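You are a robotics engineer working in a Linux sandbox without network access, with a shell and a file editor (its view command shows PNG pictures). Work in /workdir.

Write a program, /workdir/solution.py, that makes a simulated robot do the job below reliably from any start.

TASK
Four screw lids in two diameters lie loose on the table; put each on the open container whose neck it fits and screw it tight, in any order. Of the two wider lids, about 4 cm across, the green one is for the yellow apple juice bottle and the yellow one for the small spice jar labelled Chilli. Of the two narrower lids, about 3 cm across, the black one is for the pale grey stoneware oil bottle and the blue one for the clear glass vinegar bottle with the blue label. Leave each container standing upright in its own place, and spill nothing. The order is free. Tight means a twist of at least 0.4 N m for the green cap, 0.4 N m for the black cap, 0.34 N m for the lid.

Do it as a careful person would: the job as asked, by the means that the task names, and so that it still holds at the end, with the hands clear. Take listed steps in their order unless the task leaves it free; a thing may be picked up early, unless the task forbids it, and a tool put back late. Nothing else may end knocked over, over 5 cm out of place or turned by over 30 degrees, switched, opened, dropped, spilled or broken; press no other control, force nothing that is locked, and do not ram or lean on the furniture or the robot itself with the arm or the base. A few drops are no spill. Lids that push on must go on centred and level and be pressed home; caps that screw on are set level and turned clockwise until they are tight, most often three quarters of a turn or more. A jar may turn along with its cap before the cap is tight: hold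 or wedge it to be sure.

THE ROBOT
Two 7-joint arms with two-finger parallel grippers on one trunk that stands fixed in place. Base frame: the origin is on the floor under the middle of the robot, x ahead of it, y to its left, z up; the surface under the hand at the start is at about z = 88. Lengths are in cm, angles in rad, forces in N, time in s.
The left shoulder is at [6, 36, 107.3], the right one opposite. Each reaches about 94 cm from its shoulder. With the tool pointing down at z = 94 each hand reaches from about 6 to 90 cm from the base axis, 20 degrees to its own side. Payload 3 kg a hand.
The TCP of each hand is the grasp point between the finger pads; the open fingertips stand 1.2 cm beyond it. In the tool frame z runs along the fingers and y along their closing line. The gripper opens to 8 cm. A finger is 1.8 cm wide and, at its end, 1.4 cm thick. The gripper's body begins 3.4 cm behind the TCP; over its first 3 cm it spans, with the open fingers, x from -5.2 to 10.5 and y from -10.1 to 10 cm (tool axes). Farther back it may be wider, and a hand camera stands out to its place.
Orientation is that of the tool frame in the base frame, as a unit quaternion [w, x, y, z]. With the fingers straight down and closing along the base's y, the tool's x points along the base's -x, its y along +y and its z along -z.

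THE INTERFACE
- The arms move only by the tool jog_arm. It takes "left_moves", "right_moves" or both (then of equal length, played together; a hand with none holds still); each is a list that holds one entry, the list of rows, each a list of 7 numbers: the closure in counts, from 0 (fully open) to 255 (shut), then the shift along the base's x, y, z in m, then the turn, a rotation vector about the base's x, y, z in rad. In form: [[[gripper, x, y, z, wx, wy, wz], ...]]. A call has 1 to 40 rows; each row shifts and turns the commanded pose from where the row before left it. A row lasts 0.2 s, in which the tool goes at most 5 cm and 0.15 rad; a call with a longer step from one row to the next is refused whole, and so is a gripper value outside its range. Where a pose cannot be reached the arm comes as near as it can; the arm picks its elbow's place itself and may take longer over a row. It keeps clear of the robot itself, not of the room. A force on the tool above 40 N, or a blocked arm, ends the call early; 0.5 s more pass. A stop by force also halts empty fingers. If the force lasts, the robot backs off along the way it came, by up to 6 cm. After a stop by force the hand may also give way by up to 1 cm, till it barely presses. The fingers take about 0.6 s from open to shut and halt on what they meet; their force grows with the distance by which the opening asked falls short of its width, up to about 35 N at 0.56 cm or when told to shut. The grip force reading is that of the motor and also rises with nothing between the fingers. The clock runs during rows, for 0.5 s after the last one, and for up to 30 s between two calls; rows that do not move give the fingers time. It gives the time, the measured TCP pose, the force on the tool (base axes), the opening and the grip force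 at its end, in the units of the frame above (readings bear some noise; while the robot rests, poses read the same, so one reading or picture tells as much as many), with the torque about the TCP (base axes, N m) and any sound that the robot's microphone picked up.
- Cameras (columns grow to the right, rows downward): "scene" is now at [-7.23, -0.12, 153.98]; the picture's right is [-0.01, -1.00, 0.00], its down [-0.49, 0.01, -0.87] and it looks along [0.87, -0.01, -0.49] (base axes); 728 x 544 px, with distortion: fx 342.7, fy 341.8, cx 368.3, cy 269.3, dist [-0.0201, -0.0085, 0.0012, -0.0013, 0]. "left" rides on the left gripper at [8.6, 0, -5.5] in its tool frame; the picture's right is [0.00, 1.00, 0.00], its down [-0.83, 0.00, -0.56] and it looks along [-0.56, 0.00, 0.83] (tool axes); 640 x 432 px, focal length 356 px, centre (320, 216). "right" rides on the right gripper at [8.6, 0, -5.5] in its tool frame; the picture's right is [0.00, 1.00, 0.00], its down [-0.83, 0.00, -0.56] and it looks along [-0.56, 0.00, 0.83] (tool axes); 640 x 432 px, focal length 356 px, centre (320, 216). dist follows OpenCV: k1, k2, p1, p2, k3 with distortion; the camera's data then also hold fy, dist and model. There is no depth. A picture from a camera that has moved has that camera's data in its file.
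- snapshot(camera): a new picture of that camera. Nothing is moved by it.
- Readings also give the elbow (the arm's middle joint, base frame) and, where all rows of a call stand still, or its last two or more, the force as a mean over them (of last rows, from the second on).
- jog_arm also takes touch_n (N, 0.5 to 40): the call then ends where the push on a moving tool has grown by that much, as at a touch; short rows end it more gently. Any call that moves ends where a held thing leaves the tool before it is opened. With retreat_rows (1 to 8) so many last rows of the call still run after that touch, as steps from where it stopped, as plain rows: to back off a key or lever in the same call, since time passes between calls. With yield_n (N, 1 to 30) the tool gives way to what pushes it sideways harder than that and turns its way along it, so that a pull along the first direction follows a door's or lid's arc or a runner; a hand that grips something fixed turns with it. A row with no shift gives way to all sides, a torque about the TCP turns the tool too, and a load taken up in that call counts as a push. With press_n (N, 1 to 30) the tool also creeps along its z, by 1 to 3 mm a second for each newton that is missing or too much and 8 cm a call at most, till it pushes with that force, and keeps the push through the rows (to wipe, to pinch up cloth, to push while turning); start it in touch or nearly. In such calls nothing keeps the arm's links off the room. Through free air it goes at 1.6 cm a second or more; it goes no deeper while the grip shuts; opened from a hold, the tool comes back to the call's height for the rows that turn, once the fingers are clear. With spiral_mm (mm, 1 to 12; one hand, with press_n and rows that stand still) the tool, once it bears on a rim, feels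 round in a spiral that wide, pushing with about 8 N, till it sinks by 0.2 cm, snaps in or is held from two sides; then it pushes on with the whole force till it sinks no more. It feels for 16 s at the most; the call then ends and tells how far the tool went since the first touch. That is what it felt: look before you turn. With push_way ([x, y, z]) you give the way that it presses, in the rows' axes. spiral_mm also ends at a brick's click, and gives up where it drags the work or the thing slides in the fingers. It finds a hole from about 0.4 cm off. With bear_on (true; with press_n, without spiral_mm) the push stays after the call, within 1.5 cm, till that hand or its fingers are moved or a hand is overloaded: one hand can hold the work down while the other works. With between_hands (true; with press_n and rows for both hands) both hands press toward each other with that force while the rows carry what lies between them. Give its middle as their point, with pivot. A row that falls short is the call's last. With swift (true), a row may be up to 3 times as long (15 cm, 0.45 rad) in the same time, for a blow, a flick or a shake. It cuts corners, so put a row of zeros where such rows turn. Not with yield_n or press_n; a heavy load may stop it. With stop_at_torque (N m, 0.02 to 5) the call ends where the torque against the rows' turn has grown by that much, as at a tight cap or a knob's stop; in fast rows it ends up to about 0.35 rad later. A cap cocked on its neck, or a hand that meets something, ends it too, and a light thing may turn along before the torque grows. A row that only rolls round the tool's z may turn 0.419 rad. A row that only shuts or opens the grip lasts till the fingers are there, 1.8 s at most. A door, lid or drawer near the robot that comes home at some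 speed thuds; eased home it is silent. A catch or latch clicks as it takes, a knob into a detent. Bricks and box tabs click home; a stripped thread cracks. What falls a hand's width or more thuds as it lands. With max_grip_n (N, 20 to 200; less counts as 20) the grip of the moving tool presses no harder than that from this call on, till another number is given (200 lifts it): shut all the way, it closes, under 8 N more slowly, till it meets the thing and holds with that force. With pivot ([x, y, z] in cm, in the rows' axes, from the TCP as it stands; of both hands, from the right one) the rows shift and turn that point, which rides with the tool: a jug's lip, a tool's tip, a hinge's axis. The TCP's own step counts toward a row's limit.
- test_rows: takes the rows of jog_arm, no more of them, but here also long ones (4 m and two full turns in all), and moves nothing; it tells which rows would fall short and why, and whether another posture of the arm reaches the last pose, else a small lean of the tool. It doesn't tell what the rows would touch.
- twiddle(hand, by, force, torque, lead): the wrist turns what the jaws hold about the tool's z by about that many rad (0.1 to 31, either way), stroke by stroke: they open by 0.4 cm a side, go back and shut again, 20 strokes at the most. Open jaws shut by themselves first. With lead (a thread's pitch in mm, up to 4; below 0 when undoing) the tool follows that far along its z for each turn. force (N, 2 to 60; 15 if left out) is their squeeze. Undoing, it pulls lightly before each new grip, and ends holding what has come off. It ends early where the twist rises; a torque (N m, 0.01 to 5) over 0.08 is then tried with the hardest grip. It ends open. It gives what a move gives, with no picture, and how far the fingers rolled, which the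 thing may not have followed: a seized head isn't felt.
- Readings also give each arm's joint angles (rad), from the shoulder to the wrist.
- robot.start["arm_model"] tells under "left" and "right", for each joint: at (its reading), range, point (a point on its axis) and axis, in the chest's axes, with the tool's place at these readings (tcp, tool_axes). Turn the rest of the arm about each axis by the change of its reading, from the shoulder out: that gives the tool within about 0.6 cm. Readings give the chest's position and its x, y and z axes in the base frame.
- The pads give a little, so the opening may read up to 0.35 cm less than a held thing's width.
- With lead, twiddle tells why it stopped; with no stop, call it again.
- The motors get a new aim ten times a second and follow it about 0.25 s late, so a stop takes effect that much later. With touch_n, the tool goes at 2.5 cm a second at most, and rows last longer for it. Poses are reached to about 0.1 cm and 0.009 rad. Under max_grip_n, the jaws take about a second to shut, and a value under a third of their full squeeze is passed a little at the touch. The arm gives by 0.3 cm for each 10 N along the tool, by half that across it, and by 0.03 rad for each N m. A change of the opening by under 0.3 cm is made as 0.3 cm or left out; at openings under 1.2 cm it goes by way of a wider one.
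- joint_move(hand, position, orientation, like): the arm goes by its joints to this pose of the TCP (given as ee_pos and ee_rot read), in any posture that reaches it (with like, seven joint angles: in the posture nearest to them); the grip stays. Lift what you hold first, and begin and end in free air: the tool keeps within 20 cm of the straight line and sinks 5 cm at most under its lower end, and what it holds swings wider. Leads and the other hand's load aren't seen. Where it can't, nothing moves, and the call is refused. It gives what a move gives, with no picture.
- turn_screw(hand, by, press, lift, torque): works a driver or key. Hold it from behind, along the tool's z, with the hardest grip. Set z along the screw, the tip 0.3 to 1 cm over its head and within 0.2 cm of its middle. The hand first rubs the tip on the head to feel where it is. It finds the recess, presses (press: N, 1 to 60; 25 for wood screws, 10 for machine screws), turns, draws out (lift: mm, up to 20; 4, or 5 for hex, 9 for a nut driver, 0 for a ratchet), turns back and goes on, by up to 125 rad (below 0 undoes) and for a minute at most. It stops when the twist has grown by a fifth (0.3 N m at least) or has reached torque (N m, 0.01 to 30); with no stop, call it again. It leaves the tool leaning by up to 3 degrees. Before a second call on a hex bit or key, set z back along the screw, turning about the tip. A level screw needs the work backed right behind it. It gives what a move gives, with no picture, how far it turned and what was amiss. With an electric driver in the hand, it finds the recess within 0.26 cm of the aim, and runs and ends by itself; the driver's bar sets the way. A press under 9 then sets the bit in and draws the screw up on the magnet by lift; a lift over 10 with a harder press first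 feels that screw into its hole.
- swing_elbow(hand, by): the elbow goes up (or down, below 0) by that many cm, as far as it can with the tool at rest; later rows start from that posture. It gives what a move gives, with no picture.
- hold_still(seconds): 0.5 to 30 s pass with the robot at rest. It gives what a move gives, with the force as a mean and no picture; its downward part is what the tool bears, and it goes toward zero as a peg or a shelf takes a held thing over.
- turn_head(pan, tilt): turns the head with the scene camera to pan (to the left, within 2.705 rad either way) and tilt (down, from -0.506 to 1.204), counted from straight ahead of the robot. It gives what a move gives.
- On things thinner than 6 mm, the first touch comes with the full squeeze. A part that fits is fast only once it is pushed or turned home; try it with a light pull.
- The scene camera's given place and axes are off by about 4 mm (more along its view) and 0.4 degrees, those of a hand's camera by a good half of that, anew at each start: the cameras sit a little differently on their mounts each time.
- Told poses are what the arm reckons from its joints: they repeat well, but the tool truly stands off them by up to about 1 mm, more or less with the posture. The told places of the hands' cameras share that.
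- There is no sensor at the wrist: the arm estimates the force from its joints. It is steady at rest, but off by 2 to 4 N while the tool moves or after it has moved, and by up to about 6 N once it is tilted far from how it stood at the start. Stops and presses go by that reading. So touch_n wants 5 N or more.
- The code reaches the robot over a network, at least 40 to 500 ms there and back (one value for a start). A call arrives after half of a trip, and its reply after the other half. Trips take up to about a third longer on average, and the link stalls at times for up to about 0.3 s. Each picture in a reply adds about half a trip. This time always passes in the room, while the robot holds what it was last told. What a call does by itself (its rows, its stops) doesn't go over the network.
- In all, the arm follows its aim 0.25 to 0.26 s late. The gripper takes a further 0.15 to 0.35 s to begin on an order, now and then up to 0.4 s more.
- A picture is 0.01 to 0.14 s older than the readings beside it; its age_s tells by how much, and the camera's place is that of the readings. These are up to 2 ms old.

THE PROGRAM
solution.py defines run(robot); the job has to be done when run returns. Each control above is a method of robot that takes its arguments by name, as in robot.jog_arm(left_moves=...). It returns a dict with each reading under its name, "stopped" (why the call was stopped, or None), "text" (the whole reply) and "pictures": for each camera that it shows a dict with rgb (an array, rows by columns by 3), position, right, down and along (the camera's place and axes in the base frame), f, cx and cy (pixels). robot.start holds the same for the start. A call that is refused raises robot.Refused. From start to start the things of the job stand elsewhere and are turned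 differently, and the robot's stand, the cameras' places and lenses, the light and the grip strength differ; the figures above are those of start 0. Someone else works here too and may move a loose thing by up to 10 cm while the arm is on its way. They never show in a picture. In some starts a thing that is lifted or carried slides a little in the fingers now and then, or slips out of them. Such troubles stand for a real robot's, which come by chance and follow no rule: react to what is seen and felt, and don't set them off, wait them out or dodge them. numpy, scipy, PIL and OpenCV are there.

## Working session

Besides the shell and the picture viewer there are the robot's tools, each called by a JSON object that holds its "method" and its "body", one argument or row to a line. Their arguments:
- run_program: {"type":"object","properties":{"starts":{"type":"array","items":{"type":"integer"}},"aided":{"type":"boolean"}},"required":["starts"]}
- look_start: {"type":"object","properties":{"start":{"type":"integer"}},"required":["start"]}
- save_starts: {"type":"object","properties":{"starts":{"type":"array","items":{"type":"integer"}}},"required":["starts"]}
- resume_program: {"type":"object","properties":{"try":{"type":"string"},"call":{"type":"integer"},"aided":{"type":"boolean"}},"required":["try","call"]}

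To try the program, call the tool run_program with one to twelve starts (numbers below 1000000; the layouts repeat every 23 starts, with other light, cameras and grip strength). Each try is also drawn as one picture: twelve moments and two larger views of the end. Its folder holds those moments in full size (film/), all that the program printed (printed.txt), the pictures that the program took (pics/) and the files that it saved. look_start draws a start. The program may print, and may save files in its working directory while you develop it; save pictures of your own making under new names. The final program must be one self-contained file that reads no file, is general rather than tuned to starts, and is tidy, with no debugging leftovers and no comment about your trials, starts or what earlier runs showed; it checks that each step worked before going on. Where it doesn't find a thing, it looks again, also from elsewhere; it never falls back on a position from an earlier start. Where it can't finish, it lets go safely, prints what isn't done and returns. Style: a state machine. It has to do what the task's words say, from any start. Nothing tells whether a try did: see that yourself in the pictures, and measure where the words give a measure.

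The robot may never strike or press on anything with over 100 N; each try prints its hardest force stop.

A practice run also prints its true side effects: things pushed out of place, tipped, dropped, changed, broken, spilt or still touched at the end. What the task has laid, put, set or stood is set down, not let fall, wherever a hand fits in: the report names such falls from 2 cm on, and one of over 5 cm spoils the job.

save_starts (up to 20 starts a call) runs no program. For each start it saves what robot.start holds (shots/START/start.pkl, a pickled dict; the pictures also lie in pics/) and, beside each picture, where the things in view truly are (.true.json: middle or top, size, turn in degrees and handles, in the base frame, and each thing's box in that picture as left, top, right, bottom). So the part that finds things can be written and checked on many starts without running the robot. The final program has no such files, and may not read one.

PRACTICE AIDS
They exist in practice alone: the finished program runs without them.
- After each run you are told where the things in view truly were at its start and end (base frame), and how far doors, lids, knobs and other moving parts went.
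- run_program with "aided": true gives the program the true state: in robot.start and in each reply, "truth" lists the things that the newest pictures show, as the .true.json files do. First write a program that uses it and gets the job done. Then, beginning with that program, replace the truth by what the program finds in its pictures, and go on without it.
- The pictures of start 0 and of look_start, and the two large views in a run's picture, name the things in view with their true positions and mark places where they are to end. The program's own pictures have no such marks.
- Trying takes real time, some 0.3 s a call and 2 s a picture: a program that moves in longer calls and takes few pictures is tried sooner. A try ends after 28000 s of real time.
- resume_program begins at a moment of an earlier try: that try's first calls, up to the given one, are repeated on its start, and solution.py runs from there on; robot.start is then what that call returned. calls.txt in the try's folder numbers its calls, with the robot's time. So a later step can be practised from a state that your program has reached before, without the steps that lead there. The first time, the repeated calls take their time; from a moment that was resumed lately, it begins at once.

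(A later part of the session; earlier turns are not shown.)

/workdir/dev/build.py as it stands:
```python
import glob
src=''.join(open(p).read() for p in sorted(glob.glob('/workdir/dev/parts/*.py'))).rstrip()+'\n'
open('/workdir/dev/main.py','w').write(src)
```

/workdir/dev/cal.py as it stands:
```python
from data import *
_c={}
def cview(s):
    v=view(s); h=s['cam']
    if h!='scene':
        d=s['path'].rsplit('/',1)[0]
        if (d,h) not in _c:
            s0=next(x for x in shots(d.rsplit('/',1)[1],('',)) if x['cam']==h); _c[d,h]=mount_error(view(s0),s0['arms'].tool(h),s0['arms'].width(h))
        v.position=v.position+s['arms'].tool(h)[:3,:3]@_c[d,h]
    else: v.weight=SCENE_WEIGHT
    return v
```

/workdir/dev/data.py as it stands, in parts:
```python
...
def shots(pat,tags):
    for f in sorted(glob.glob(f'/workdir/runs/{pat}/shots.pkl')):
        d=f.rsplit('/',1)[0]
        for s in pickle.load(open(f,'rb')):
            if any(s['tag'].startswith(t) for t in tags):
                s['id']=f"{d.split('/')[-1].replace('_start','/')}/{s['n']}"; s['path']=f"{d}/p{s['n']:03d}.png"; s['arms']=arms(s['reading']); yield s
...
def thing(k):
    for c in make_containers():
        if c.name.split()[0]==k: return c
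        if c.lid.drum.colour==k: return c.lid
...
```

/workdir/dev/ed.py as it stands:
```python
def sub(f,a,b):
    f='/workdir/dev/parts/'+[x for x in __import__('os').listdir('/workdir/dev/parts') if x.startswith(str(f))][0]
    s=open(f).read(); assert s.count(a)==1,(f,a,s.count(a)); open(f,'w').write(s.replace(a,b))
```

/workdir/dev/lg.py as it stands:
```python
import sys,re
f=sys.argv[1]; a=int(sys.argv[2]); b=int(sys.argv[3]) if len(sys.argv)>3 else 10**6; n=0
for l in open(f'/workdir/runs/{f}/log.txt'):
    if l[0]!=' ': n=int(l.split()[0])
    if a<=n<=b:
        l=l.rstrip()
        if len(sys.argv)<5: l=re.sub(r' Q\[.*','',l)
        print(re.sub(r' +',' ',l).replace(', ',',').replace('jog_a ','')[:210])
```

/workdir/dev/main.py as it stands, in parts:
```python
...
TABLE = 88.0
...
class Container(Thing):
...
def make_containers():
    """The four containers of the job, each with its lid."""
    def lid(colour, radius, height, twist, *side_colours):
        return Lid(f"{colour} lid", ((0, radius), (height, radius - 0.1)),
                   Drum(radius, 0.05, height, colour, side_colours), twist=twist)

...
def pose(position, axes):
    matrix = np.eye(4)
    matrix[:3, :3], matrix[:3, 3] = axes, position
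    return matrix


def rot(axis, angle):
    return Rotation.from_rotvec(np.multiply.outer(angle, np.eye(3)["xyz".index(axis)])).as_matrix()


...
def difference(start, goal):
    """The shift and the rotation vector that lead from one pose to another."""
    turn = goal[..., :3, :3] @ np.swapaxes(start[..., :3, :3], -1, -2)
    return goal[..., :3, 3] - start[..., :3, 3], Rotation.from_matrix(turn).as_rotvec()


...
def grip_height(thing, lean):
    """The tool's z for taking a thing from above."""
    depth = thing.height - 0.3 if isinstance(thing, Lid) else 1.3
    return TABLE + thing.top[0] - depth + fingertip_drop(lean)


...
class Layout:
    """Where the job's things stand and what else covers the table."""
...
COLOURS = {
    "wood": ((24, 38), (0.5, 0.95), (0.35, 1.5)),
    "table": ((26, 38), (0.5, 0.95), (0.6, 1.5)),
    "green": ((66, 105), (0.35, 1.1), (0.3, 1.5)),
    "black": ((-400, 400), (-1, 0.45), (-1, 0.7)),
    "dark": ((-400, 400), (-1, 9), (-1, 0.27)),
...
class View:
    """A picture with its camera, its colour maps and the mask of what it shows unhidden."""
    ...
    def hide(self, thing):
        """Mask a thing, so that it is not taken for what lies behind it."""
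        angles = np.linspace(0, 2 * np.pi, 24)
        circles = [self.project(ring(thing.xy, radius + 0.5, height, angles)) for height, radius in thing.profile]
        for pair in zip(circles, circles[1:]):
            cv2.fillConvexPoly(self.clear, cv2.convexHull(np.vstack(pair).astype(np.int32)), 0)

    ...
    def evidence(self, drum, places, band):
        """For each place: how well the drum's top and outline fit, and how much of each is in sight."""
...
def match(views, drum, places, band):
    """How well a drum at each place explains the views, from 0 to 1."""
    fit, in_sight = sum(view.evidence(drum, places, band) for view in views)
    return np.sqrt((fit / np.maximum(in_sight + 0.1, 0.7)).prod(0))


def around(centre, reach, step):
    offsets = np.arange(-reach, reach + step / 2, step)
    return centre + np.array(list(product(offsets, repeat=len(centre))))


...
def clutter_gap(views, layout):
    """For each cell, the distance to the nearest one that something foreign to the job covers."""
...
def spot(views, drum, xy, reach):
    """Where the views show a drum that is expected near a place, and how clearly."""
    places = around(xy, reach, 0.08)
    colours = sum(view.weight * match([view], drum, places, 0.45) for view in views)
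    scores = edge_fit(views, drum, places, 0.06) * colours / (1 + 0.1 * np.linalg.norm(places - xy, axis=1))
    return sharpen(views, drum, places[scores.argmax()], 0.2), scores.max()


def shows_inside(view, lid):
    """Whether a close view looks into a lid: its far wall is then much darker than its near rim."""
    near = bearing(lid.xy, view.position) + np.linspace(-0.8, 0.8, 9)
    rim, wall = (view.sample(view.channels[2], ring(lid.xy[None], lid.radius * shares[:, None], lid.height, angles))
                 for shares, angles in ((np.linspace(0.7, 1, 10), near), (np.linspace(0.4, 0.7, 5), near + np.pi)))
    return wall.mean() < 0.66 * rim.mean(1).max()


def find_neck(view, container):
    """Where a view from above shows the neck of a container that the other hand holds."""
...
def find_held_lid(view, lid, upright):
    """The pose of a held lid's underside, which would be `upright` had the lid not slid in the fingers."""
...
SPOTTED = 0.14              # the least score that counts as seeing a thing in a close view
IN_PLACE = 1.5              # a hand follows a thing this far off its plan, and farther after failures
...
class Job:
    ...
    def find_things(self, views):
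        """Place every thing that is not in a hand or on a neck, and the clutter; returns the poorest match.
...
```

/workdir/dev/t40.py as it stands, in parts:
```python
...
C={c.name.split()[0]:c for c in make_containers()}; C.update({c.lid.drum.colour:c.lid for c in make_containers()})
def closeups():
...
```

```bash
cd /workdir/dev; cp main.py ../solution.py; cat > t46.py <<'EOF'
"""close views under other exposures"""
import sys; sys.path.insert(0,'/workdir/dev')
from t40 import *
def expose(pic,level):
    if not level: return pic
    rgb=pic['rgb'].astype(np.float32)/255
    h,s,v=cv2.split(cv2.cvtColor(rgb,cv2.COLOR_RGB2HSV)); w=(abs(h-31)<7)&(s>0.5)
    return dict(pic,rgb=np.clip(rgb*level/np.percentile(v[w],60)*255+0.5,0,255).astype(np.uint8))
def run(name,level,cols,base=dict(COLOURS)):
    COLOURS.clear(); COLOURS.update(base); COLOURS.update(cols); rng=np.random.default_rng(0); pos={}; neg={}; ud={}
    for d,n,st,k,pic,balls,xy in DATA:
        v=View(expose(pic,level),balls); dr=C[k].drum
        p,sc=spot([v],dr,xy+rng.normal(0,0.3,2),1.6); pos.setdefault(k,[]).append((sc,np.linalg.norm(p-xy),d,n))
        if isinstance(C[k],Lid): C[k].xy=p; ud[k]=ud.get(k,0)+shows_inside(v,C[k])
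        a=rng.uniform(0,7); e=xy+rng.uniform(5,10)*np.array([np.cos(a),np.sin(a)])
        p,sc=spot([v],dr,e,1.5); neg.setdefault(k,[]).append(sc)
    print(name,level)
    for k in sorted(pos):
        s=sorted(pos[k]); print('  %-8s'%k,len(s),'pos',np.array([x[0] for x in s[:5]]),'med %.2f'%s[len(s)//2][0],'low',sum(x[0]<0.14 for x in s),'err>0.8:',sum(x[1]>0.8 for x in s),'neg',np.sort(neg[k])[::-1][:3],'ud',ud.get(k))
    sys.stdout.flush()
DATA=[x for x in closeups() if int(x[0][:3]) not in (18,19,21,23,24,25)][::2]
if __name__=='__main__':
    for l in sys.argv[1:]: run('now',float(l),{})
EOF
export OMP_NUM_THREADS=1 OPENBLAS_NUM_THREADS=1; (time python3 t46.py 0 0.95 > /tmp/a.txt) 2>&1 & python3 t46.py 1.1 0.3 > /tmp/b.txt; wait; cat /tmp/a.txt /tmp/b.txt
```

```text
real	1m4.769s
user	0m59.184s
sys	0m3.081s
now 0.0
  apple    34 pos [0.16 0.2  0.24 0.26 0.27] med 0.37 low 0 err>0.8: 0 neg [0.06 0.04 0.04] ud None
  black    26 pos [0.31 0.37 0.38 0.39 0.4 ] med 0.56 low 0 err>0.8: 0 neg [0.02 0.02 0.  ] ud 0
  blue     34 pos [0.   0.   0.34 0.34 0.37] med 0.49 low 2 err>0.8: 2 neg [0.11 0.06 0.  ] ud 0
  green    32 pos [0.19 0.24 0.27 0.28 0.28] med 0.36 low 0 err>0.8: 0 neg [0. 0. 0.] ud 0
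  oil      48 pos [0.26 0.32 0.32 0.32 0.33] med 0.42 low 0 err>0.8: 0 neg [0.13 0.11 0.11] ud None
  spice    38 pos [0.15 0.21 0.23 0.23 0.24] med 0.32 low 0 err>0.8: 2 neg [0.08 0.04 0.04] ud None
  vinegar  37 pos [0.25 0.25 0.25 0.25 0.25] med 0.30 low 0 err>0.8: 0 neg [0.13 0.12 0.1 ] ud None
  yellow   35 pos [0.07 0.08 0.28 0.29 0.29] med 0.44 low 2 err>0.8: 0 neg [0.02 0.   0.  ] ud 0
now 0.95
  apple    34 pos [0.11 0.11 0.11 0.13 0.13] med 0.29 low 6 err>0.8: 1 neg [0.07 0.07 0.05] ud None
  black    26 pos [0.46 0.49 0.49 0.5  0.52] med 0.72 low 0 err>0.8: 0 neg [0.04 0.02 0.01] ud 0
  blue     34 pos [0.   0.   0.45 0.47 0.47] med 0.67 low 2 err>0.8: 2 neg [0.12 0.08 0.  ] ud 0
  green    32 pos [0.32 0.39 0.41 0.44 0.45] med 0.53 low 0 err>0.8: 0 neg [0.01 0.01 0.  ] ud 0
  oil      48 pos [0.33 0.37 0.39 0.42 0.42] med 0.49 low 0 err>0.8: 0 neg [0.15 0.13 0.13] ud None
  spice    38 pos [0.23 0.27 0.28 0.31 0.31] med 0.39 low 0 err>0.8: 2 neg [0.09 0.05 0.05] ud None
  vinegar  37 pos [0.29 0.31 0.32 0.32 0.32] med 0.37 low 0 err>0.8: 0 neg [0.2  0.15 0.15] ud None
  yellow   35 pos [0.04 0.04 0.04 0.04 0.05] med 0.05 low 35 err>0.8: 2 neg [0.06 0.05 0.05] ud 0
now 1.1
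  apple    34 pos [0.07 0.07 0.08 0.08 0.08] med 0.15 low 17 err>0.8: 4 neg [0.1  0.07 0.06] ud None
  black    26 pos [0.48 0.5  0.51 0.52 0.55] med 0.73 low 0 err>0.8: 0 neg [0.04 0.01 0.01] ud 0
  blue     34 pos [0.   0.   0.47 0.47 0.48] med 0.69 low 2 err>0.8: 2 neg [0.13 0.08 0.  ] ud 0
  green    32 pos [0.35 0.4  0.43 0.48 0.49] med 0.57 low 0 err>0.8: 0 neg [0.01 0.01 0.  ] ud 0
  oil      48 pos [0.3  0.39 0.4  0.41 0.41] med 0.47 low 0 err>0.8: 0 neg [0.14 0.13 0.12] ud None
  spice    38 pos [0.25 0.27 0.28 0.29 0.3 ] med 0.38 low 0 err>0.8: 2 neg [0.09 0.04 0.04] ud None
  vinegar  37 pos [0.3  0.3  0.3  0.31 0.32] med 0.36 low 0 err>0.8: 0 neg [0.2  0.17 0.12] ud None
  yellow   35 pos [0.03 0.03 0.04 0.04 0.04] med 0.05 low 35 err>0.8: 5 neg [0.12 0.09 0.09] ud 0
now 0.3
  apple    34 pos [0.11 0.13 0.17 0.17 0.17] med 0.24 low 2 err>0.8: 0 neg [0.04 0.03 0.03] ud None
  black    26 pos [0.2  0.24 0.25 0.26 0.27] med 0.37 low 0 err>0.8: 0 neg [0.02 0.01 0.  ] ud 0
  blue     34 pos [0.   0.   0.23 0.24 0.25] med 0.31 low 2 err>0.8: 2 neg [0.07 0.04 0.  ] ud 0
  green    32 pos [0.12 0.15 0.15 0.16 0.17] med 0.20 low 1 err>0.8: 0 neg [0. 0. 0.] ud 0
  oil      48 pos [0.16 0.17 0.18 0.19 0.19] med 0.26 low 0 err>0.8: 0 neg [0.09 0.07 0.07] ud None
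  spice    38 pos [0.11 0.13 0.14 0.15 0.15] med 0.19 low 3 err>0.8: 1 neg [0.04 0.02 0.02] ud None
  vinegar  37 pos [0.13 0.15 0.15 0.16 0.16] med 0.19 low 1 err>0.8: 2 neg [0.09 0.07 0.06] ud None
  yellow   35 pos [0.04 0.04 0.2  0.21 0.22] med 0.29 low 2 err>0.8: 0 neg [0.01 0.   0.  ] ud 0
```

```bash
cd /workdir/dev; cp -r parts /tmp/parts_v034; cp main.py /workdir/dev/main_v034.py; cat > /tmp/e.py <<'EOF'
from ed import sub
sub(50, '''        self.rgb = cv2.GaussianBlur(picture["rgb"].astype(np.float32) / 255, (0, 0), 0.8)
        hue, saturation, value = cv2.split(cv2.cvtColor(self.rgb, cv2.COLOR_RGB2HSV))
        wood = (abs(hue - 31) < 7) & (saturation > 0.5)
        brightness = np.percentile(value[wood], 60) if wood.sum() > 2000 else 0.6
        self.channels = ((hue + 60) % 360 - 60, saturation, value / brightness)
''', '''        self.rgb = develop(picture["rgb"])
        hue, saturation, value = cv2.split(cv2.cvtColor(self.rgb, cv2.COLOR_RGB2HSV))
        self.channels = ((hue + 60) % 360 - 60, saturation, value / TABLE_BRIGHTNESS)
''')
sub(50, '''class View:
''', '''def develop(raw):
    """A smoothed picture at the standard exposure; a red that is cut off is raised so that yellow keeps its hue."""
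    red, green, blue = cv2.split(cv2.GaussianBlur(raw.astype(np.float32) / 255, (0, 0), 0.8))
    red = np.where(red > 0.96, np.maximum(red, green + 0.4 * (green - blue)), red)
    rgb = cv2.merge([red, green, blue])
    hue, saturation, value = cv2.split(cv2.cvtColor(rgb, cv2.COLOR_RGB2HSV))
    wood = (abs(hue - 31) < 7) & (saturation > 0.5)
    return rgb * float(TABLE_BRIGHTNESS / np.percentile(value[wood], 60)) if wood.sum() > 2000 else rgb


class View:
''')
sub(50, '''COLOUR_SOFTNESS = (5, 0.12, 0.15)
''', '''COLOUR_SOFTNESS = (5, 0.12, 0.15)
TABLE_BRIGHTNESS = 0.6             # at the standard exposure
''')
EOF
PYTHONPATH=. python3 /tmp/e.py; python3 build.py
export OMP_NUM_THREADS=1 OPENBLAS_NUM_THREADS=1; (time python3 t46.py 0 0.95 > /tmp/a.txt) 2>&1 & python3 t46.py 1.1 0.3 > /tmp/b.txt; wait; cat /tmp/a.txt /tmp/b.txt
```

```text
real	1m1.904s
user	0m58.843s
sys	0m2.218s
now 0.0
  apple    34 pos [0.16 0.2  0.25 0.26 0.26] med 0.36 low 0 err>0.8: 0 neg [0.05 0.04 0.04] ud None
  black    26 pos [0.35 0.39 0.41 0.41 0.43] med 0.59 low 0 err>0.8: 0 neg [0.03 0.02 0.  ] ud 0
  blue     34 pos [0.   0.   0.37 0.38 0.39] med 0.52 low 2 err>0.8: 2 neg [0.1  0.07 0.  ] ud 0
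  green    32 pos [0.22 0.28 0.28 0.31 0.31] med 0.37 low 0 err>0.8: 0 neg [0. 0. 0.] ud 0
  oil      48 pos [0.26 0.29 0.31 0.32 0.33] med 0.40 low 0 err>0.8: 0 neg [0.13 0.11 0.1 ] ud None
  spice    38 pos [0.18 0.22 0.22 0.24 0.24] med 0.32 low 0 err>0.8: 1 neg [0.06 0.04 0.04] ud None
  vinegar  37 pos [0.22 0.25 0.26 0.26 0.26] med 0.29 low 0 err>0.8: 1 neg [0.15 0.12 0.1 ] ud None
  yellow   35 pos [0.29 0.31 0.33 0.34 0.35] med 0.43 low 0 err>0.8: 0 neg [0.02 0.   0.  ] ud 0
now 0.95
  apple    34 pos [0.13 0.14 0.17 0.18 0.19] med 0.30 low 1 err>0.8: 0 neg [0.06 0.05 0.04] ud None
  black    26 pos [0.35 0.39 0.41 0.42 0.43] med 0.59 low 0 err>0.8: 0 neg [0.03 0.02 0.  ] ud 0
  blue     34 pos [0.   0.   0.37 0.38 0.4 ] med 0.52 low 2 err>0.8: 2 neg [0.1  0.07 0.  ] ud 0
  green    32 pos [0.23 0.28 0.29 0.31 0.33] med 0.38 low 0 err>0.8: 0 neg [0. 0. 0.] ud 0
  oil      48 pos [0.26 0.29 0.3  0.31 0.33] med 0.40 low 0 err>0.8: 0 neg [0.13 0.1  0.1 ] ud None
  spice    38 pos [0.18 0.22 0.22 0.24 0.24] med 0.31 low 0 err>0.8: 1 neg [0.06 0.04 0.04] ud None
  vinegar  37 pos [0.22 0.25 0.25 0.25 0.26] med 0.29 low 0 err>0.8: 1 neg [0.16 0.12 0.11] ud None
  yellow   35 pos [0.31 0.33 0.33 0.33 0.34] med 0.39 low 0 err>0.8: 0 neg [0.05 0.04 0.04] ud 0
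now 1.1
  apple    34 pos [0.05 0.06 0.06 0.07 0.07] med 0.15 low 16 err>0.8: 3 neg [0.08 0.05 0.05] ud None
  black    26 pos [0.37 0.39 0.4  0.42 0.44] med 0.60 low 0 err>0.8: 0 neg [0.03 0.01 0.  ] ud 0
  blue     34 pos [0.   0.   0.39 0.4  0.4 ] med 0.54 low 2 err>0.8: 2 neg [0.1  0.06 0.  ] ud 0
  green    32 pos [0.23 0.28 0.3  0.33 0.33] med 0.41 low 0 err>0.8: 0 neg [0. 0. 0.] ud 0
  oil      48 pos [0.24 0.3  0.31 0.31 0.31] med 0.39 low 0 err>0.8: 0 neg [0.12 0.1  0.1 ] ud None
  spice    38 pos [0.18 0.21 0.21 0.22 0.23] med 0.30 low 0 err>0.8: 2 neg [0.06 0.03 0.03] ud None
  vinegar  37 pos [0.23 0.23 0.24 0.24 0.24] med 0.27 low 0 err>0.8: 1 neg [0.15 0.12 0.09] ud None
  yellow   35 pos [0.13 0.14 0.15 0.17 0.18] med 0.37 low 2 err>0.8: 0 neg [0.1  0.08 0.08] ud 0
now 0.3
  apple    34 pos [0.16 0.2  0.25 0.26 0.26] med 0.36 low 0 err>0.8: 0 neg [0.06 0.04 0.04] ud None
  black    26 pos [0.35 0.39 0.41 0.41 0.43] med 0.59 low 0 err>0.8: 0 neg [0.03 0.02 0.  ] ud 0
  blue     34 pos [0.   0.   0.37 0.38 0.39] med 0.52 low 2 err>0.8: 2 neg [0.1  0.07 0.  ] ud 0
  green    32 pos [0.22 0.28 0.28 0.31 0.31] med 0.37 low 0 err>0.8: 0 neg [0. 0. 0.] ud 0
  oil      48 pos [0.26 0.29 0.31 0.32 0.33] med 0.40 low 0 err>0.8: 0 neg [0.13 0.11 0.11] ud None
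  spice    38 pos [0.18 0.22 0.22 0.24 0.24] med 0.32 low 0 err>0.8: 1 neg [0.06 0.04 0.04] ud None
  vinegar  37 pos [0.22 0.25 0.26 0.26 0.26] med 0.29 low 0 err>0.8: 1 neg [0.15 0.12 0.1 ] ud None
  yellow   35 pos [0.06 0.07 0.29 0.31 0.33] med 0.43 low 2 err>0.8: 0 neg [0.02 0.   0.  ] ud 0
```

```bash
cd /workdir/dev; cat > t47.py <<'EOF'
"""first surveys under other exposures"""
import sys,json,re,data
from cal import *
def expose(rgb,level):
    rgb=rgb.astype(np.float32)/255
    h,s,v=cv2.split(cv2.cvtColor(rgb,cv2.COLOR_RGB2HSV)); w=(abs(h-31)<7)&(s>0.5)
    return np.clip(rgb*level/np.percentile(v[w],60)*255+0.5,0,255).astype(np.uint8)
L={}
def pic(s):
    rgb=cv2.imread(s['path'])[...,::-1].copy()
    return dict(s['pic'],rgb=expose(rgb,L[s['cam']]) if s['cam'] in L else rgb)
data.pic=pic
T=[]
for f in sorted(glob.glob('/workdir/runs/*/shots.pkl')):
    run=f.split('/')[-2]
    if int(run[:3])<17: continue
    A=list(shots(run,('survey',)))[:3]
    if [s['cam'] for s in A]==['scene','left','right'] and len(A[2]['truth'])>=8 and A[0]['n']<10: T.append((run,A))
T=T[::2]; base={}
import cal
for spec in sys.argv[1:]:
    L.clear(); L.update(eval(spec)); cal._c.clear(); out=[]
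    for run,S in T:
        tr={n:t['centre'] for n,t in S[2]['truth'].items()}
        j=Job.__new__(Job); j.layout=Layout(); j.held=dict.fromkeys(HANDS)
        poor=j.find_things([cview(s) for s in S]); lay=j.layout
        e=[np.linalg.norm(t.xy-tr[t.drum.colour if isinstance(t,Lid) else t.name.split()[0]][:2]) if t.xy is not None else 99 for t in lay.containers+lay.lids]
        area=(lay.clutter_gap[(GRID_X<70)][:,abs(GRID_Y)<50]<0.5).sum()
        me=np.hstack([cal._c[S[0]['path'].rsplit('/',1)[0],h] for h in HANDS])
        b=base.setdefault(run,(lay.front,area,me))
        out.append((poor,max(e),lay.front-b[0],area-b[1],abs(me-b[2]).max()))
    o=np.array(out); print(spec,len(o),'\n  poorest',np.sort(o[:,0])[:6],'\n  err',np.sort(o[:,1])[::-1][:6],'\n  front',o[:,2],'\n  area',o[:,3],'\n  mount',o[:,4].max()); sys.stdout.flush()
EOF
export OMP_NUM_THREADS=1 OPENBLAS_NUM_THREADS=1; (time python3 t47.py '{}' 'dict(scene=1.0)' 'dict(left=1.0)' > /tmp/a.txt) 2>&1 & python3 t47.py '{}' 'dict(right=1.0)' 'dict(left=.95,right=.95,scene=.95)' 'dict(left=.3,right=.3,scene=.3)' > /tmp/b.txt; wait; cat /tmp/a.txt /tmp/b.txt
```

```text
real	2m56.775s
user	2m50.895s
sys	0m3.926s
{} 14 
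  poorest [0.56 0.58 0.61 0.61 0.66 0.66] 
  err [0.63 0.63 0.54 0.43 0.42 0.41] 
  front [0. 0. 0. 0. 0. 0. 0. 0. 0. 0. 0. 0. 0. 0.] 
  area [0. 0. 0. 0. 0. 0. 0. 0. 0. 0. 0. 0. 0. 0.] 
  mount 0.0
dict(scene=1.0) 14 
  poorest [0.48 0.49 0.49 0.51 0.53 0.55] 
  err [0.63 0.63 0.54 0.43 0.41 0.41] 
  front [0. 0. 0. 0. 0. 0. 0. 0. 0. 0. 0. 0. 0. 0.] 
  area [ 0. 49. 11. 47. 53.  0. 48. 25. 55. -2.  0.  0.  6. 12.] 
  mount 0.0
dict(left=1.0) 14 
  poorest [0.5  0.51 0.52 0.52 0.57 0.57] 
  err [2.03 1.42 0.87 0.62 0.55 0.44] 
  front [0. 0. 0. 0. 0. 0. 0. 0. 0. 0. 0. 0. 0. 0.] 
  area [ 0. -1.  0.  0. 25. -1.  3.  5.  0.  4.  0.  0.  0.  0.] 
  mount 0.015000000000000013
{} 14 
  poorest [0.56 0.58 0.61 0.61 0.66 0.66] 
  err [0.63 0.63 0.54 0.43 0.42 0.41] 
  front [0. 0. 0. 0. 0. 0. 0. 0. 0. 0. 0. 0. 0. 0.] 
  area [0. 0. 0. 0. 0. 0. 0. 0. 0. 0. 0. 0. 0. 0.] 
  mount 0.0
dict(right=1.0) 14 
  poorest [0.51 0.55 0.55 0.55 0.58 0.62] 
  err [0.71 0.63 0.55 0.55 0.54 0.41] 
  front [0. 0. 0. 0. 0. 0. 0. 0. 0. 0. 0. 0. 0. 0.] 
  area [ 0.  0. 18. -1.  0.  0.  0.  0. -1.  2.  0.  0.  0.  0.] 
  mount 0.0
dict(left=.95,right=.95,scene=.95) 14 
  poorest [0.36 0.37 0.37 0.38 0.45 0.45] 
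  err [99. 99. 99. 99. 99. 99.] 
  front [0. 0. 0. 0. 0. 0. 0. 0. 0. 0. 0. 0. 0. 0.] 
  area [ 0.  3. 66.  4. 44. -1. 24.  0. 68. 32. 11.  0. 43.  8.] 
  mount 0.0
dict(left=.3,right=.3,scene=.3) 14 
  poorest [0.56 0.58 0.62 0.62 0.66 0.66] 
  err [0.66 0.63 0.54 0.42 0.41 0.41] 
  front [0. 0. 0. 0. 0. 0. 0. 0. 0. 0. 0. 0. 0. 0.] 
  area [ 0. -1.  0.  0.  0.  0.  1.  0.  0.  0.  0.  0.  0.  0.] 
  mount 0.0
```

```bash
cd /workdir/dev; cat > t48.py <<'EOF'
import sys; sys.argv=sys.argv[:1]
from t47 import *
for lv in (0,0.85,0.95):
    L.clear(); L.update(dict.fromkeys(('left','right','scene'),lv) if lv else {}); R={}
    for run,S in T:
        tr={n:t['centre'] for n,t in S[2]['truth'].items()}; vs=[cview(s) for s in S]; cs=make_containers()
        for t in cs+[c.lid for c in cs]:
            k=t.drum.colour if isinstance(t,Lid) else t.name.split()[0]; t.xy=np.array(tr[k][:2])
            near=around(t.xy,0.8,0.2); m=match(vs,t.look,near,0.7); p=near[m.argmax()][None]
            R.setdefault(k,[]).append((m.max(),*(sum(v.evidence(t.look,p,0.7) for v in vs)[0,:,0]/sum(v.evidence(t.look,p,0.7) for v in vs)[1,:,0])))
            for v in vs: v.hide(t)
    print(lv)
    for k,r in R.items(): print('  ',k,np.min(r,0),np.median(r,0))
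EOF
export OMP_NUM_THREADS=1 OPENBLAS_NUM_THREADS=1; python3 t48.py
```

```text
0
   oil [0.78 0.93 0.65] [0.86 1.   0.79]
   apple [0.65 0.95 0.47] [0.77 0.99 0.65]
   vinegar [0.68 0.89 0.51] [0.76 0.98 0.64]
   spice [0.58 0.8  0.43] [0.69 0.86 0.59]
   black [0.67 0.72 0.65] [0.82 0.85 0.86]
   green [0.66 0.83 0.56] [0.81 0.96 0.75]
   blue [0.73 0.82 0.68] [0.83 0.9  0.83]
   yellow [0.56 0.52 0.64] [0.81 0.95 0.78]
0.85
   oil [0.78 0.93 0.65] [0.86 1.   0.79]
   apple [0.49 0.54 0.44] [0.72 0.83 0.65]
   vinegar [0.68 0.89 0.51] [0.76 0.98 0.64]
   spice [0.58 0.8  0.41] [0.69 0.87 0.59]
   black [0.67 0.72 0.65] [0.82 0.85 0.86]
   green [0.66 0.84 0.56] [0.81 0.96 0.75]
   blue [0.73 0.82 0.67] [0.83 0.9  0.83]
   yellow [0.5  0.41 0.62] [0.84 0.94 0.78]
0.95
   oil [0.77 0.93 0.64] [0.86 1.   0.79]
   apple [0.35 0.24 0.36] [0.49 0.44 0.58]
   vinegar [0.69 0.91 0.51] [0.76 0.98 0.62]
   spice [0.58 0.79 0.42] [0.68 0.86 0.59]
   black [0.67 0.72 0.65] [0.82 0.85 0.86]
   green [0.66 0.83 0.56] [0.81 0.96 0.75]
   blue [0.73 0.81 0.67] [0.82 0.9  0.83]
   yellow [0.37 0.32 0.47] [0.69 0.71 0.7 ]
```

```bash
cd /workdir/dev; cat > /tmp/e.py <<'EOF'
from ed import sub
sub(50, '''    """A smoothed picture at the standard exposure; a red that is cut off is raised so that yellow keeps its hue."""
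''', '''    """A smoothed picture at the standard exposure, with the colour restored to over-exposed yellows."""
''')
sub(50, '''    red = np.where(red > 0.96, np.maximum(red, green + 0.4 * (green - blue)), red)
''', '''    blue = np.where(green > 0.96, np.clip(green - 1.7 * (green - blue), 0, blue), blue)
    red = np.where(red > 0.96, np.maximum(red, green + 0.4 * (green - blue)), red)
''')
sub(70, '''        xy, score = spot([view], drum, thing.xy, 4)
        if score < SPOTTED or np.linalg.norm(xy - thing.xy) > IN_PLACE + 0.3 * self.container.failures:
''', '''        xy, score = spot([view], drum, thing.xy, 4)
        leniency = 1 + 0.25 * self.container.failures
        if score < SPOTTED / leniency ** 2 or np.linalg.norm(xy - thing.xy) > IN_PLACE * leniency:
''')
EOF
PYTHONPATH=. python3 /tmp/e.py; python3 build.py
export OMP_NUM_THREADS=1 OPENBLAS_NUM_THREADS=1; (time python3 t46.py 0 0.95 1.1 > /tmp/a.txt) 2>&1 & python3 t48.py > /tmp/b.txt; wait; cat /tmp/a.txt /tmp/b.txt
```

```text
real	1m43.398s
user	1m34.380s
sys	0m6.593s
now 0.0
  apple    34 pos [0.16 0.2  0.26 0.26 0.26] med 0.35 low 0 err>0.8: 0 neg [0.05 0.04 0.04] ud None
  black    26 pos [0.35 0.39 0.41 0.41 0.43] med 0.59 low 0 err>0.8: 0 neg [0.03 0.02 0.  ] ud 0
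  blue     34 pos [0.   0.   0.37 0.38 0.39] med 0.52 low 2 err>0.8: 2 neg [0.1  0.07 0.  ] ud 0
  green    32 pos [0.22 0.28 0.28 0.31 0.31] med 0.37 low 0 err>0.8: 0 neg [0. 0. 0.] ud 0
  oil      48 pos [0.26 0.29 0.31 0.32 0.33] med 0.40 low 0 err>0.8: 0 neg [0.13 0.11 0.1 ] ud None
  spice    38 pos [0.18 0.22 0.22 0.24 0.24] med 0.32 low 0 err>0.8: 1 neg [0.06 0.04 0.04] ud None
  vinegar  37 pos [0.22 0.25 0.26 0.26 0.26] med 0.29 low 0 err>0.8: 1 neg [0.15 0.12 0.1 ] ud None
  yellow   35 pos [0.29 0.31 0.33 0.34 0.35] med 0.43 low 0 err>0.8: 0 neg [0.02 0.   0.  ] ud 0
now 0.95
  apple    34 pos [0.18 0.21 0.25 0.26 0.27] med 0.33 low 0 err>0.8: 0 neg [0.07 0.04 0.04] ud None
  black    26 pos [0.35 0.39 0.41 0.42 0.43] med 0.59 low 0 err>0.8: 0 neg [0.03 0.02 0.  ] ud 0
  blue     34 pos [0.   0.   0.37 0.38 0.4 ] med 0.52 low 2 err>0.8: 2 neg [0.1  0.07 0.  ] ud 0
  green    32 pos [0.23 0.28 0.29 0.31 0.33] med 0.38 low 0 err>0.8: 0 neg [0. 0. 0.] ud 0
  oil      48 pos [0.26 0.29 0.3  0.31 0.33] med 0.40 low 0 err>0.8: 0 neg [0.13 0.1  0.1 ] ud None
  spice    38 pos [0.18 0.22 0.22 0.24 0.24] med 0.31 low 0 err>0.8: 1 neg [0.06 0.04 0.04] ud None
  vinegar  37 pos [0.22 0.25 0.25 0.25 0.26] med 0.29 low 0 err>0.8: 1 neg [0.16 0.12 0.11] ud None
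  yellow   35 pos [0.31 0.33 0.33 0.34 0.34] med 0.42 low 0 err>0.8: 0 neg [0.05 0.04 0.04] ud 0
now 1.1
  apple    34 pos [0.06 0.06 0.06 0.07 0.08] med 0.20 low 13 err>0.8: 1 neg [0.07 0.06 0.05] ud None
  black    26 pos [0.37 0.39 0.4  0.42 0.44] med 0.60 low 0 err>0.8: 0 neg [0.03 0.01 0.  ] ud 0
  blue     34 pos [0.   0.   0.39 0.4  0.4 ] med 0.54 low 2 err>0.8: 2 neg [0.1  0.06 0.  ] ud 0
  green    32 pos [0.23 0.28 0.3  0.33 0.33] med 0.41 low 0 err>0.8: 0 neg [0. 0. 0.] ud 0
  oil      48 pos [0.23 0.3  0.3  0.31 0.31] med 0.37 low 0 err>0.8: 0 neg [0.11 0.1  0.1 ] ud None
  spice    38 pos [0.18 0.21 0.21 0.22 0.22] med 0.29 low 0 err>0.8: 2 neg [0.06 0.03 0.03] ud None
  vinegar  37 pos [0.23 0.23 0.24 0.24 0.25] med 0.27 low 0 err>0.8: 1 neg [0.15 0.12 0.09] ud None
  yellow   35 pos [0.29 0.31 0.34 0.35 0.36] med 0.43 low 0 err>0.8: 0 neg [0.1  0.08 0.08] ud 0
0
   oil [0.78 0.93 0.65] [0.86 1.   0.79]
   apple [0.64 0.78 0.47] [0.73 0.96 0.63]
   vinegar [0.68 0.89 0.51] [0.76 0.98 0.64]
   spice [0.58 0.8  0.43] [0.69 0.86 0.59]
   black [0.67 0.72 0.65] [0.82 0.85 0.86]
   green [0.66 0.83 0.56] [0.81 0.96 0.75]
   blue [0.73 0.82 0.68] [0.83 0.9  0.83]
   yellow [0.56 0.52 0.64] [0.81 0.95 0.78]
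0.85
   oil [0.78 0.93 0.65] [0.86 1.   0.79]
   apple [0.62 0.8  0.44] [0.72 0.89 0.64]
   vinegar [0.68 0.89 0.51] [0.76 0.98 0.64]
   spice [0.58 0.8  0.41] [0.69 0.87 0.59]
   black [0.67 0.72 0.65] [0.82 0.85 0.86]
   green [0.66 0.84 0.56] [0.81 0.96 0.75]
   blue [0.73 0.82 0.67] [0.83 0.9  0.83]
   yellow [0.69 0.68 0.66] [0.89 0.98 0.84]
0.95
   oil [0.77 0.92 0.64] [0.86 1.   0.79]
   apple [0.33 0.28 0.42] [0.61 0.69 0.59]
   vinegar [0.69 0.91 0.51] [0.75 0.98 0.62]
   spice [0.58 0.79 0.42] [0.68 0.86 0.59]
   black [0.67 0.72 0.65] [0.82 0.85 0.86]
   green [0.66 0.83 0.56] [0.81 0.96 0.75]
   blue [0.73 0.81 0.67] [0.82 0.9  0.83]
   yellow [0.74 0.91 0.64] [0.88 0.99 0.86]
```

```bash
cd /workdir/dev; PYTHONPATH=. python3 - <<'EOF'
from ed import sub
sub(50, '''"juice": ((40, 68), (0.2, 0.62)''', '''"juice": ((40, 68), (0.2, 0.7)''')
EOF
python3 build.py; cat > t49.py <<'EOF'
import sys; A=sys.argv[1:]; sys.argv=sys.argv[:1]
from t47 import *
S=[s for s in shots('0[123]*',('seat:',)) if int(s['id'][:3])>=17 and int(s['id'][:3]) not in (18,19,21,23,24,25)]
for lv in map(float,A):
    L.clear(); L.update(dict.fromkeys(('left','right'),lv) if lv else {}); R={}; cal._c.clear()
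    for s in S:
        k=s['tag'].split(':')[-1]; c=thing(k); tr=s['truth']; lk=c.lid.drum.colour
        if k not in tr or lk not in tr or tr[lk]['tilt']>4: continue
        tool=s['arms'].tool(s['cam']); v=cview(s); lean=np.arccos(-tool[2,2]); lean=0.26 if lean>0.13 else 0
        if np.linalg.norm(tool[:3,3]-tr[lk]['centre'])>2: continue
        level=rot('z',np.arctan2(tool[1,0],tool[0,0])); drop=grip_height(c.lid,lean)-TABLE
        up=pose(tool[:3,3]-(0,0,drop),level); lid=find_held_lid(v,c.lid,up); c.xy=np.array(tr[k]['centre'][:2])+(0.2,-0.2)
        slide,tilt=(np.linalg.norm(p) for p in difference(up,lid))
        e=(find_neck(v,c)-tr[k]['centre'][:2])-(lid[:2,3]-tr[lk]['centre'][:2])
        R.setdefault(k,[]).append((np.linalg.norm(e),slide,tilt))
    print(lv)
    for k,r in sorted(R.items()): print('  ',k,len(r),*(np.percentile(x,[50,90,100]) for x in np.transpose(r)))
    sys.stdout.flush()
EOF
export OMP_NUM_THREADS=1 OPENBLAS_NUM_THREADS=1; (time python3 t49.py 0 0.95 0.35 > /tmp/a.txt) 2>&1 & (python3 t48.py | grep apple; python3 t42.py a; python3 t46.py 0 0.95 | grep apple) > /tmp/b.txt; wait; cat /tmp/a.txt /tmp/b.txt
```

```text
Traceback (most recent call last):
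  File "/workdir/dev/t49.py", line 4, in <module>
    for lv in map(float,A):
              ~~~^^^^^^^^^
TypeError: float() argument must be a string or a real number, not 'dict'

real	0m0.606s
user	0m0.547s
sys	0m0.036s
   apple [0.69 0.78 0.56] [0.82 0.99 0.73]
   apple [0.67 0.87 0.56] [0.82 0.96 0.75]
   apple [0.38 0.34 0.47] [0.67 0.68 0.69]
apple 27 pos [0.68 0.7  0.7  0.71 0.74 0.76 0.78 0.78] wrong [] neg [0.47 0.45 0.44 0.44 0.44 0.43 0.42 0.42]
black 27 pos [0.7  0.72 0.73 0.76 0.77 0.77 0.78 0.8 ] wrong [] neg [0.58 0.54 0.53 0.52 0.48 0.45 0.45 0.43]
  apple    34 pos [0.18 0.21 0.27 0.27 0.28] med 0.39 low 0 err>0.8: 0 neg [0.06 0.05 0.04] ud None
  apple    34 pos [0.19 0.26 0.28 0.28 0.29] med 0.36 low 0 err>0.8: 0 neg [0.06 0.04 0.04] ud None
```

```bash
cd /workdir/dev; sed -i 's/A=sys.argv\[1:\]/LV=sys.argv[1:]/; s/map(float,A)/map(float,LV)/' t49.py; export OMP_NUM_THREADS=1 OPENBLAS_NUM_THREADS=1; (time python3 t49.py 0 0.35 > /tmp/a.txt) 2>&1 & python3 t49.py 0.95 1.1 > /tmp/b.txt; wait; cat /tmp/a.txt /tmp/b.txt; python3 lg.py 036_start245 0 400 | grep -n "spice" | head -60
```

```text
/workdir/dev/t49.py:9: RuntimeWarning: invalid value encountered in arccos
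  tool=s['arms'].tool(s['cam']); v=cview(s); lean=np.arccos(-tool[2,2]); lean=0.26 if lean>0.13 else 0

real	0m42.051s
user	0m40.661s
sys	0m0.328s
0.0
   apple 49 [0.09 0.17 0.32] [0.08 0.17 0.33] [0.   0.02 0.06]
   oil 47 [0.12 0.2  0.29] [0.1  0.33 0.48] [0.   0.02 0.1 ]
   spice 45 [0.12 0.21 0.31] [0.17 0.32 0.42] [0.   0.02 0.05]
   vinegar 49 [0.09 0.2  0.34] [0.09 0.33 0.5 ] [0.01 0.03 0.05]
0.35
   apple 49 [0.09 0.17 0.32] [0.08 0.17 0.33] [0.   0.02 0.06]
   oil 47 [0.12 0.2  0.29] [0.1  0.33 0.48] [0.   0.02 0.1 ]
   spice 45 [0.12 0.21 0.31] [0.17 0.32 0.42] [0.   0.02 0.05]
   vinegar 49 [0.09 0.2  0.29] [0.09 0.33 0.5 ] [0.01 0.03 0.05]
0.95
   apple 49 [0.09 0.18 0.32] [0.08 0.18 0.33] [0.   0.02 0.05]
   oil 47 [0.12 0.2  0.29] [0.1  0.33 0.48] [0.   0.02 0.1 ]
   spice 45 [0.11 0.22 0.4 ] [0.17 0.32 0.42] [0.   0.03 0.07]
   vinegar 49 [0.09 0.2  0.29] [0.11 0.36 0.5 ] [0.   0.03 0.05]
1.1
   apple 49 [0.09 0.22 0.31] [0.07 0.18 0.33] [0.   0.02 0.05]
   oil 47 [0.11 0.2  0.28] [0.09 0.33 0.47] [0.   0.03 0.1 ]
   spice 45 [0.11 0.22 0.35] [0.17 0.31 0.36] [0.   0.03 0.05]
   vinegar 49 [0.09 0.23 0.34] [0.13 0.36 0.42] [0.   0.02 0.05]
4: spice [63.9,-13.5,93.0] tilt 0 yaw 50.0
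216:152 snap left hold:spice
217:153 t343 hold:spice l g0 n2 d[-0.03 0.47 -0.17] w0.00 -> [56.26,-13.92,93.72] F[-0.6,-0.6,-1.4] T0.54 w7.99/0.0 
218:154 t346 hold:spice l g0 n13 d[ 7.13 0.53 -0.02] w0.00 -> [63.35,-13.45,93.7] F[-1.4,0.9,-0.4] T0.32 w7.99/0.1 
219:155 t348 hold:spice l g255 n3 d[0. 0. 0.] w0.00 -> [63.37,-13.43,93.69] F[-1.4,0.9,-0.8] T0.35 w4.14/31.9 
226:159 snap right seat:spice
227: # aim spice [ 0.04 -0.03 -0.01] 0
228:160 t360 seat:spice r g255 n4 d[ 0.14 -0.03 -2.01] w-0.00 -> [64.06,-13.47,101.29] F[1.9,0.4,2.3] T-0.06 w3.82/31.7 | [63.36,-13.42,93.69] F[-1.2,0.9,-1.1] T0.3 
230:161 t361 seat:spice r g255 n4 d[-0.06 -0.01 -1.15] w-0.00 -> [63.93,-13.44,100.13] F[0.2,1.3,1.6] T0.14 w3.82/32.5 | [63.36,-13.42,93.69] F[-1.2,1.0,-1.1] T0.31 
232:162 t363 seat:spice r g255 n10 d[0. 0. 0.] w0.00 {'press_n': 6} -> [63.98,-13.5,99.02] F[0.4,-0.1,2.0] T-0.07 w3.82/32.2 | [63.36,-13.43,93.69] F[-1.2,0.9,-1.2] T0.3 
237: # tw spice 1.10 -0.24 355.0
239: # tw spice 1.10 -0.25 355.0
243: # tw spice 2.20 -0.35 292.0
246: # tw spice 2.20 -0.32 292.0
250: # tw spice 3.30 -0.35 229.0
252: # tw spice 3.30 -0.25 229.0
256: # tw spice 4.40 -0.36 166.0
258: # tw spice 4.40 -0.44 166.0
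262: # tw spice 4.61 -0.24 154.0
264: # tw spice 4.61 -0.31 154.0
267: # tw spice 4.69 -0.29 149.0
269: # tw spice 4.77 -0.23 144.0
271: # tw spice 4.85 -0.22 140.0
273: # tw spice 4.93 -0.21 135.0
275: # tw spice 5.01 -0.23 131.0
277: # tw spice 5.09 -0.25 126.0
279: # tw spice 5.17 -0.31 121.0
281: # tw spice 5.25 -0.25 117.0
283: # tw spice 5.33 -0.27 113.0
285: # tw spice 5.41 -0.11 108.0
287: # tw spice 5.49 -0.05 105.0
289: # tw spice 5.56 0.16 100.0
291: # tw spice 5.56 -0.19 100.0
294: # tw spice 5.56 -0.22 100.0
298: # tw spice 5.60 -0.20 98.0
300: # tw spice 5.60 -0.29 98.0
303: # tw spice 5.67 0.24 95.0
305: # tw spice 5.74 0.34 91.0
307: # tw spice 5.83 0.44 86.0
309: # tw spice 5.90 0.57 85.0/workdir/dev/t49.py:9: RuntimeWarning: invalid value encountered in arccos
  tool=s['arms'].tool(s['cam']); v=cview(s); lean=np.arccos(-tool[2,2]); lean=0.26 if lean>0.13 else 0
```

```bash
cd /workdir/dev; ls ../runs/035_start245/pics/*.png | xargs -n1 basename | tr '\n' ' '; echo; ls ../runs/035_start242/pics/*.png | xargs -n1 basename | tr '\n' ' '; python3 - <<'EOF'
import cv2,numpy as np,glob
rows=[]
for r in ('035_start245','035_start242','034_start224'):
    ims=[]
    for f in sorted(glob.glob(f'/workdir/runs/{r}/pics/*_scene.png'))[1:]:
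        im=cv2.resize(cv2.imread(f)[190:300,300:500],None,fx=1.5,fy=1.5,interpolation=cv2.INTER_CUBIC); cv2.putText(im,r[-3:]+' '+f.split('/')[-1][:3],(5,20),0,0.6,(255,255,255),2); ims.append(im)
    while len(ims)%6: ims.append(0*ims[0])
    rows+= [np.hstack(ims[i:i+6]) for i in range(0,len(ims),6)]
cv2.imwrite('/workdir/out/a.png',np.vstack(rows))
EOF
```

```text
000_left.png 000_right.png 000_scene.png 007_scene.png 008_left.png 009_right.png 016_left.png 031_right.png 040_left.png 091_scene.png 092_left.png 093_right.png 100_right.png 113_left.png 120_right.png 170_scene.png 171_left.png 172_right.png 177_right.png 190_left.png 198_right.png 241_scene.png 242_left.png 243_right.png 248_right.png 260_left.png 268_right.png 309_scene.png 310_left.png 311_right.png 316_right.png 328_scene.png 329_left.png 330_right.png 
000_left.png 000_right.png 000_scene.png 007_scene.png 008_left.png 009_right.png 016_left.png 031_right.png 040_left.png 086_scene.png 087_left.png 088_right.png 094_left.png 108_right.png 116_left.png 160_scene.png 161_left.png 162_right.png 168_right.png 180_left.png 188_right.png 246_scene.png 247_left.png 248_right.png 253_left.png 265_right.png 273_left.png 316_scene.png 317_left.png 318_right.png 
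```

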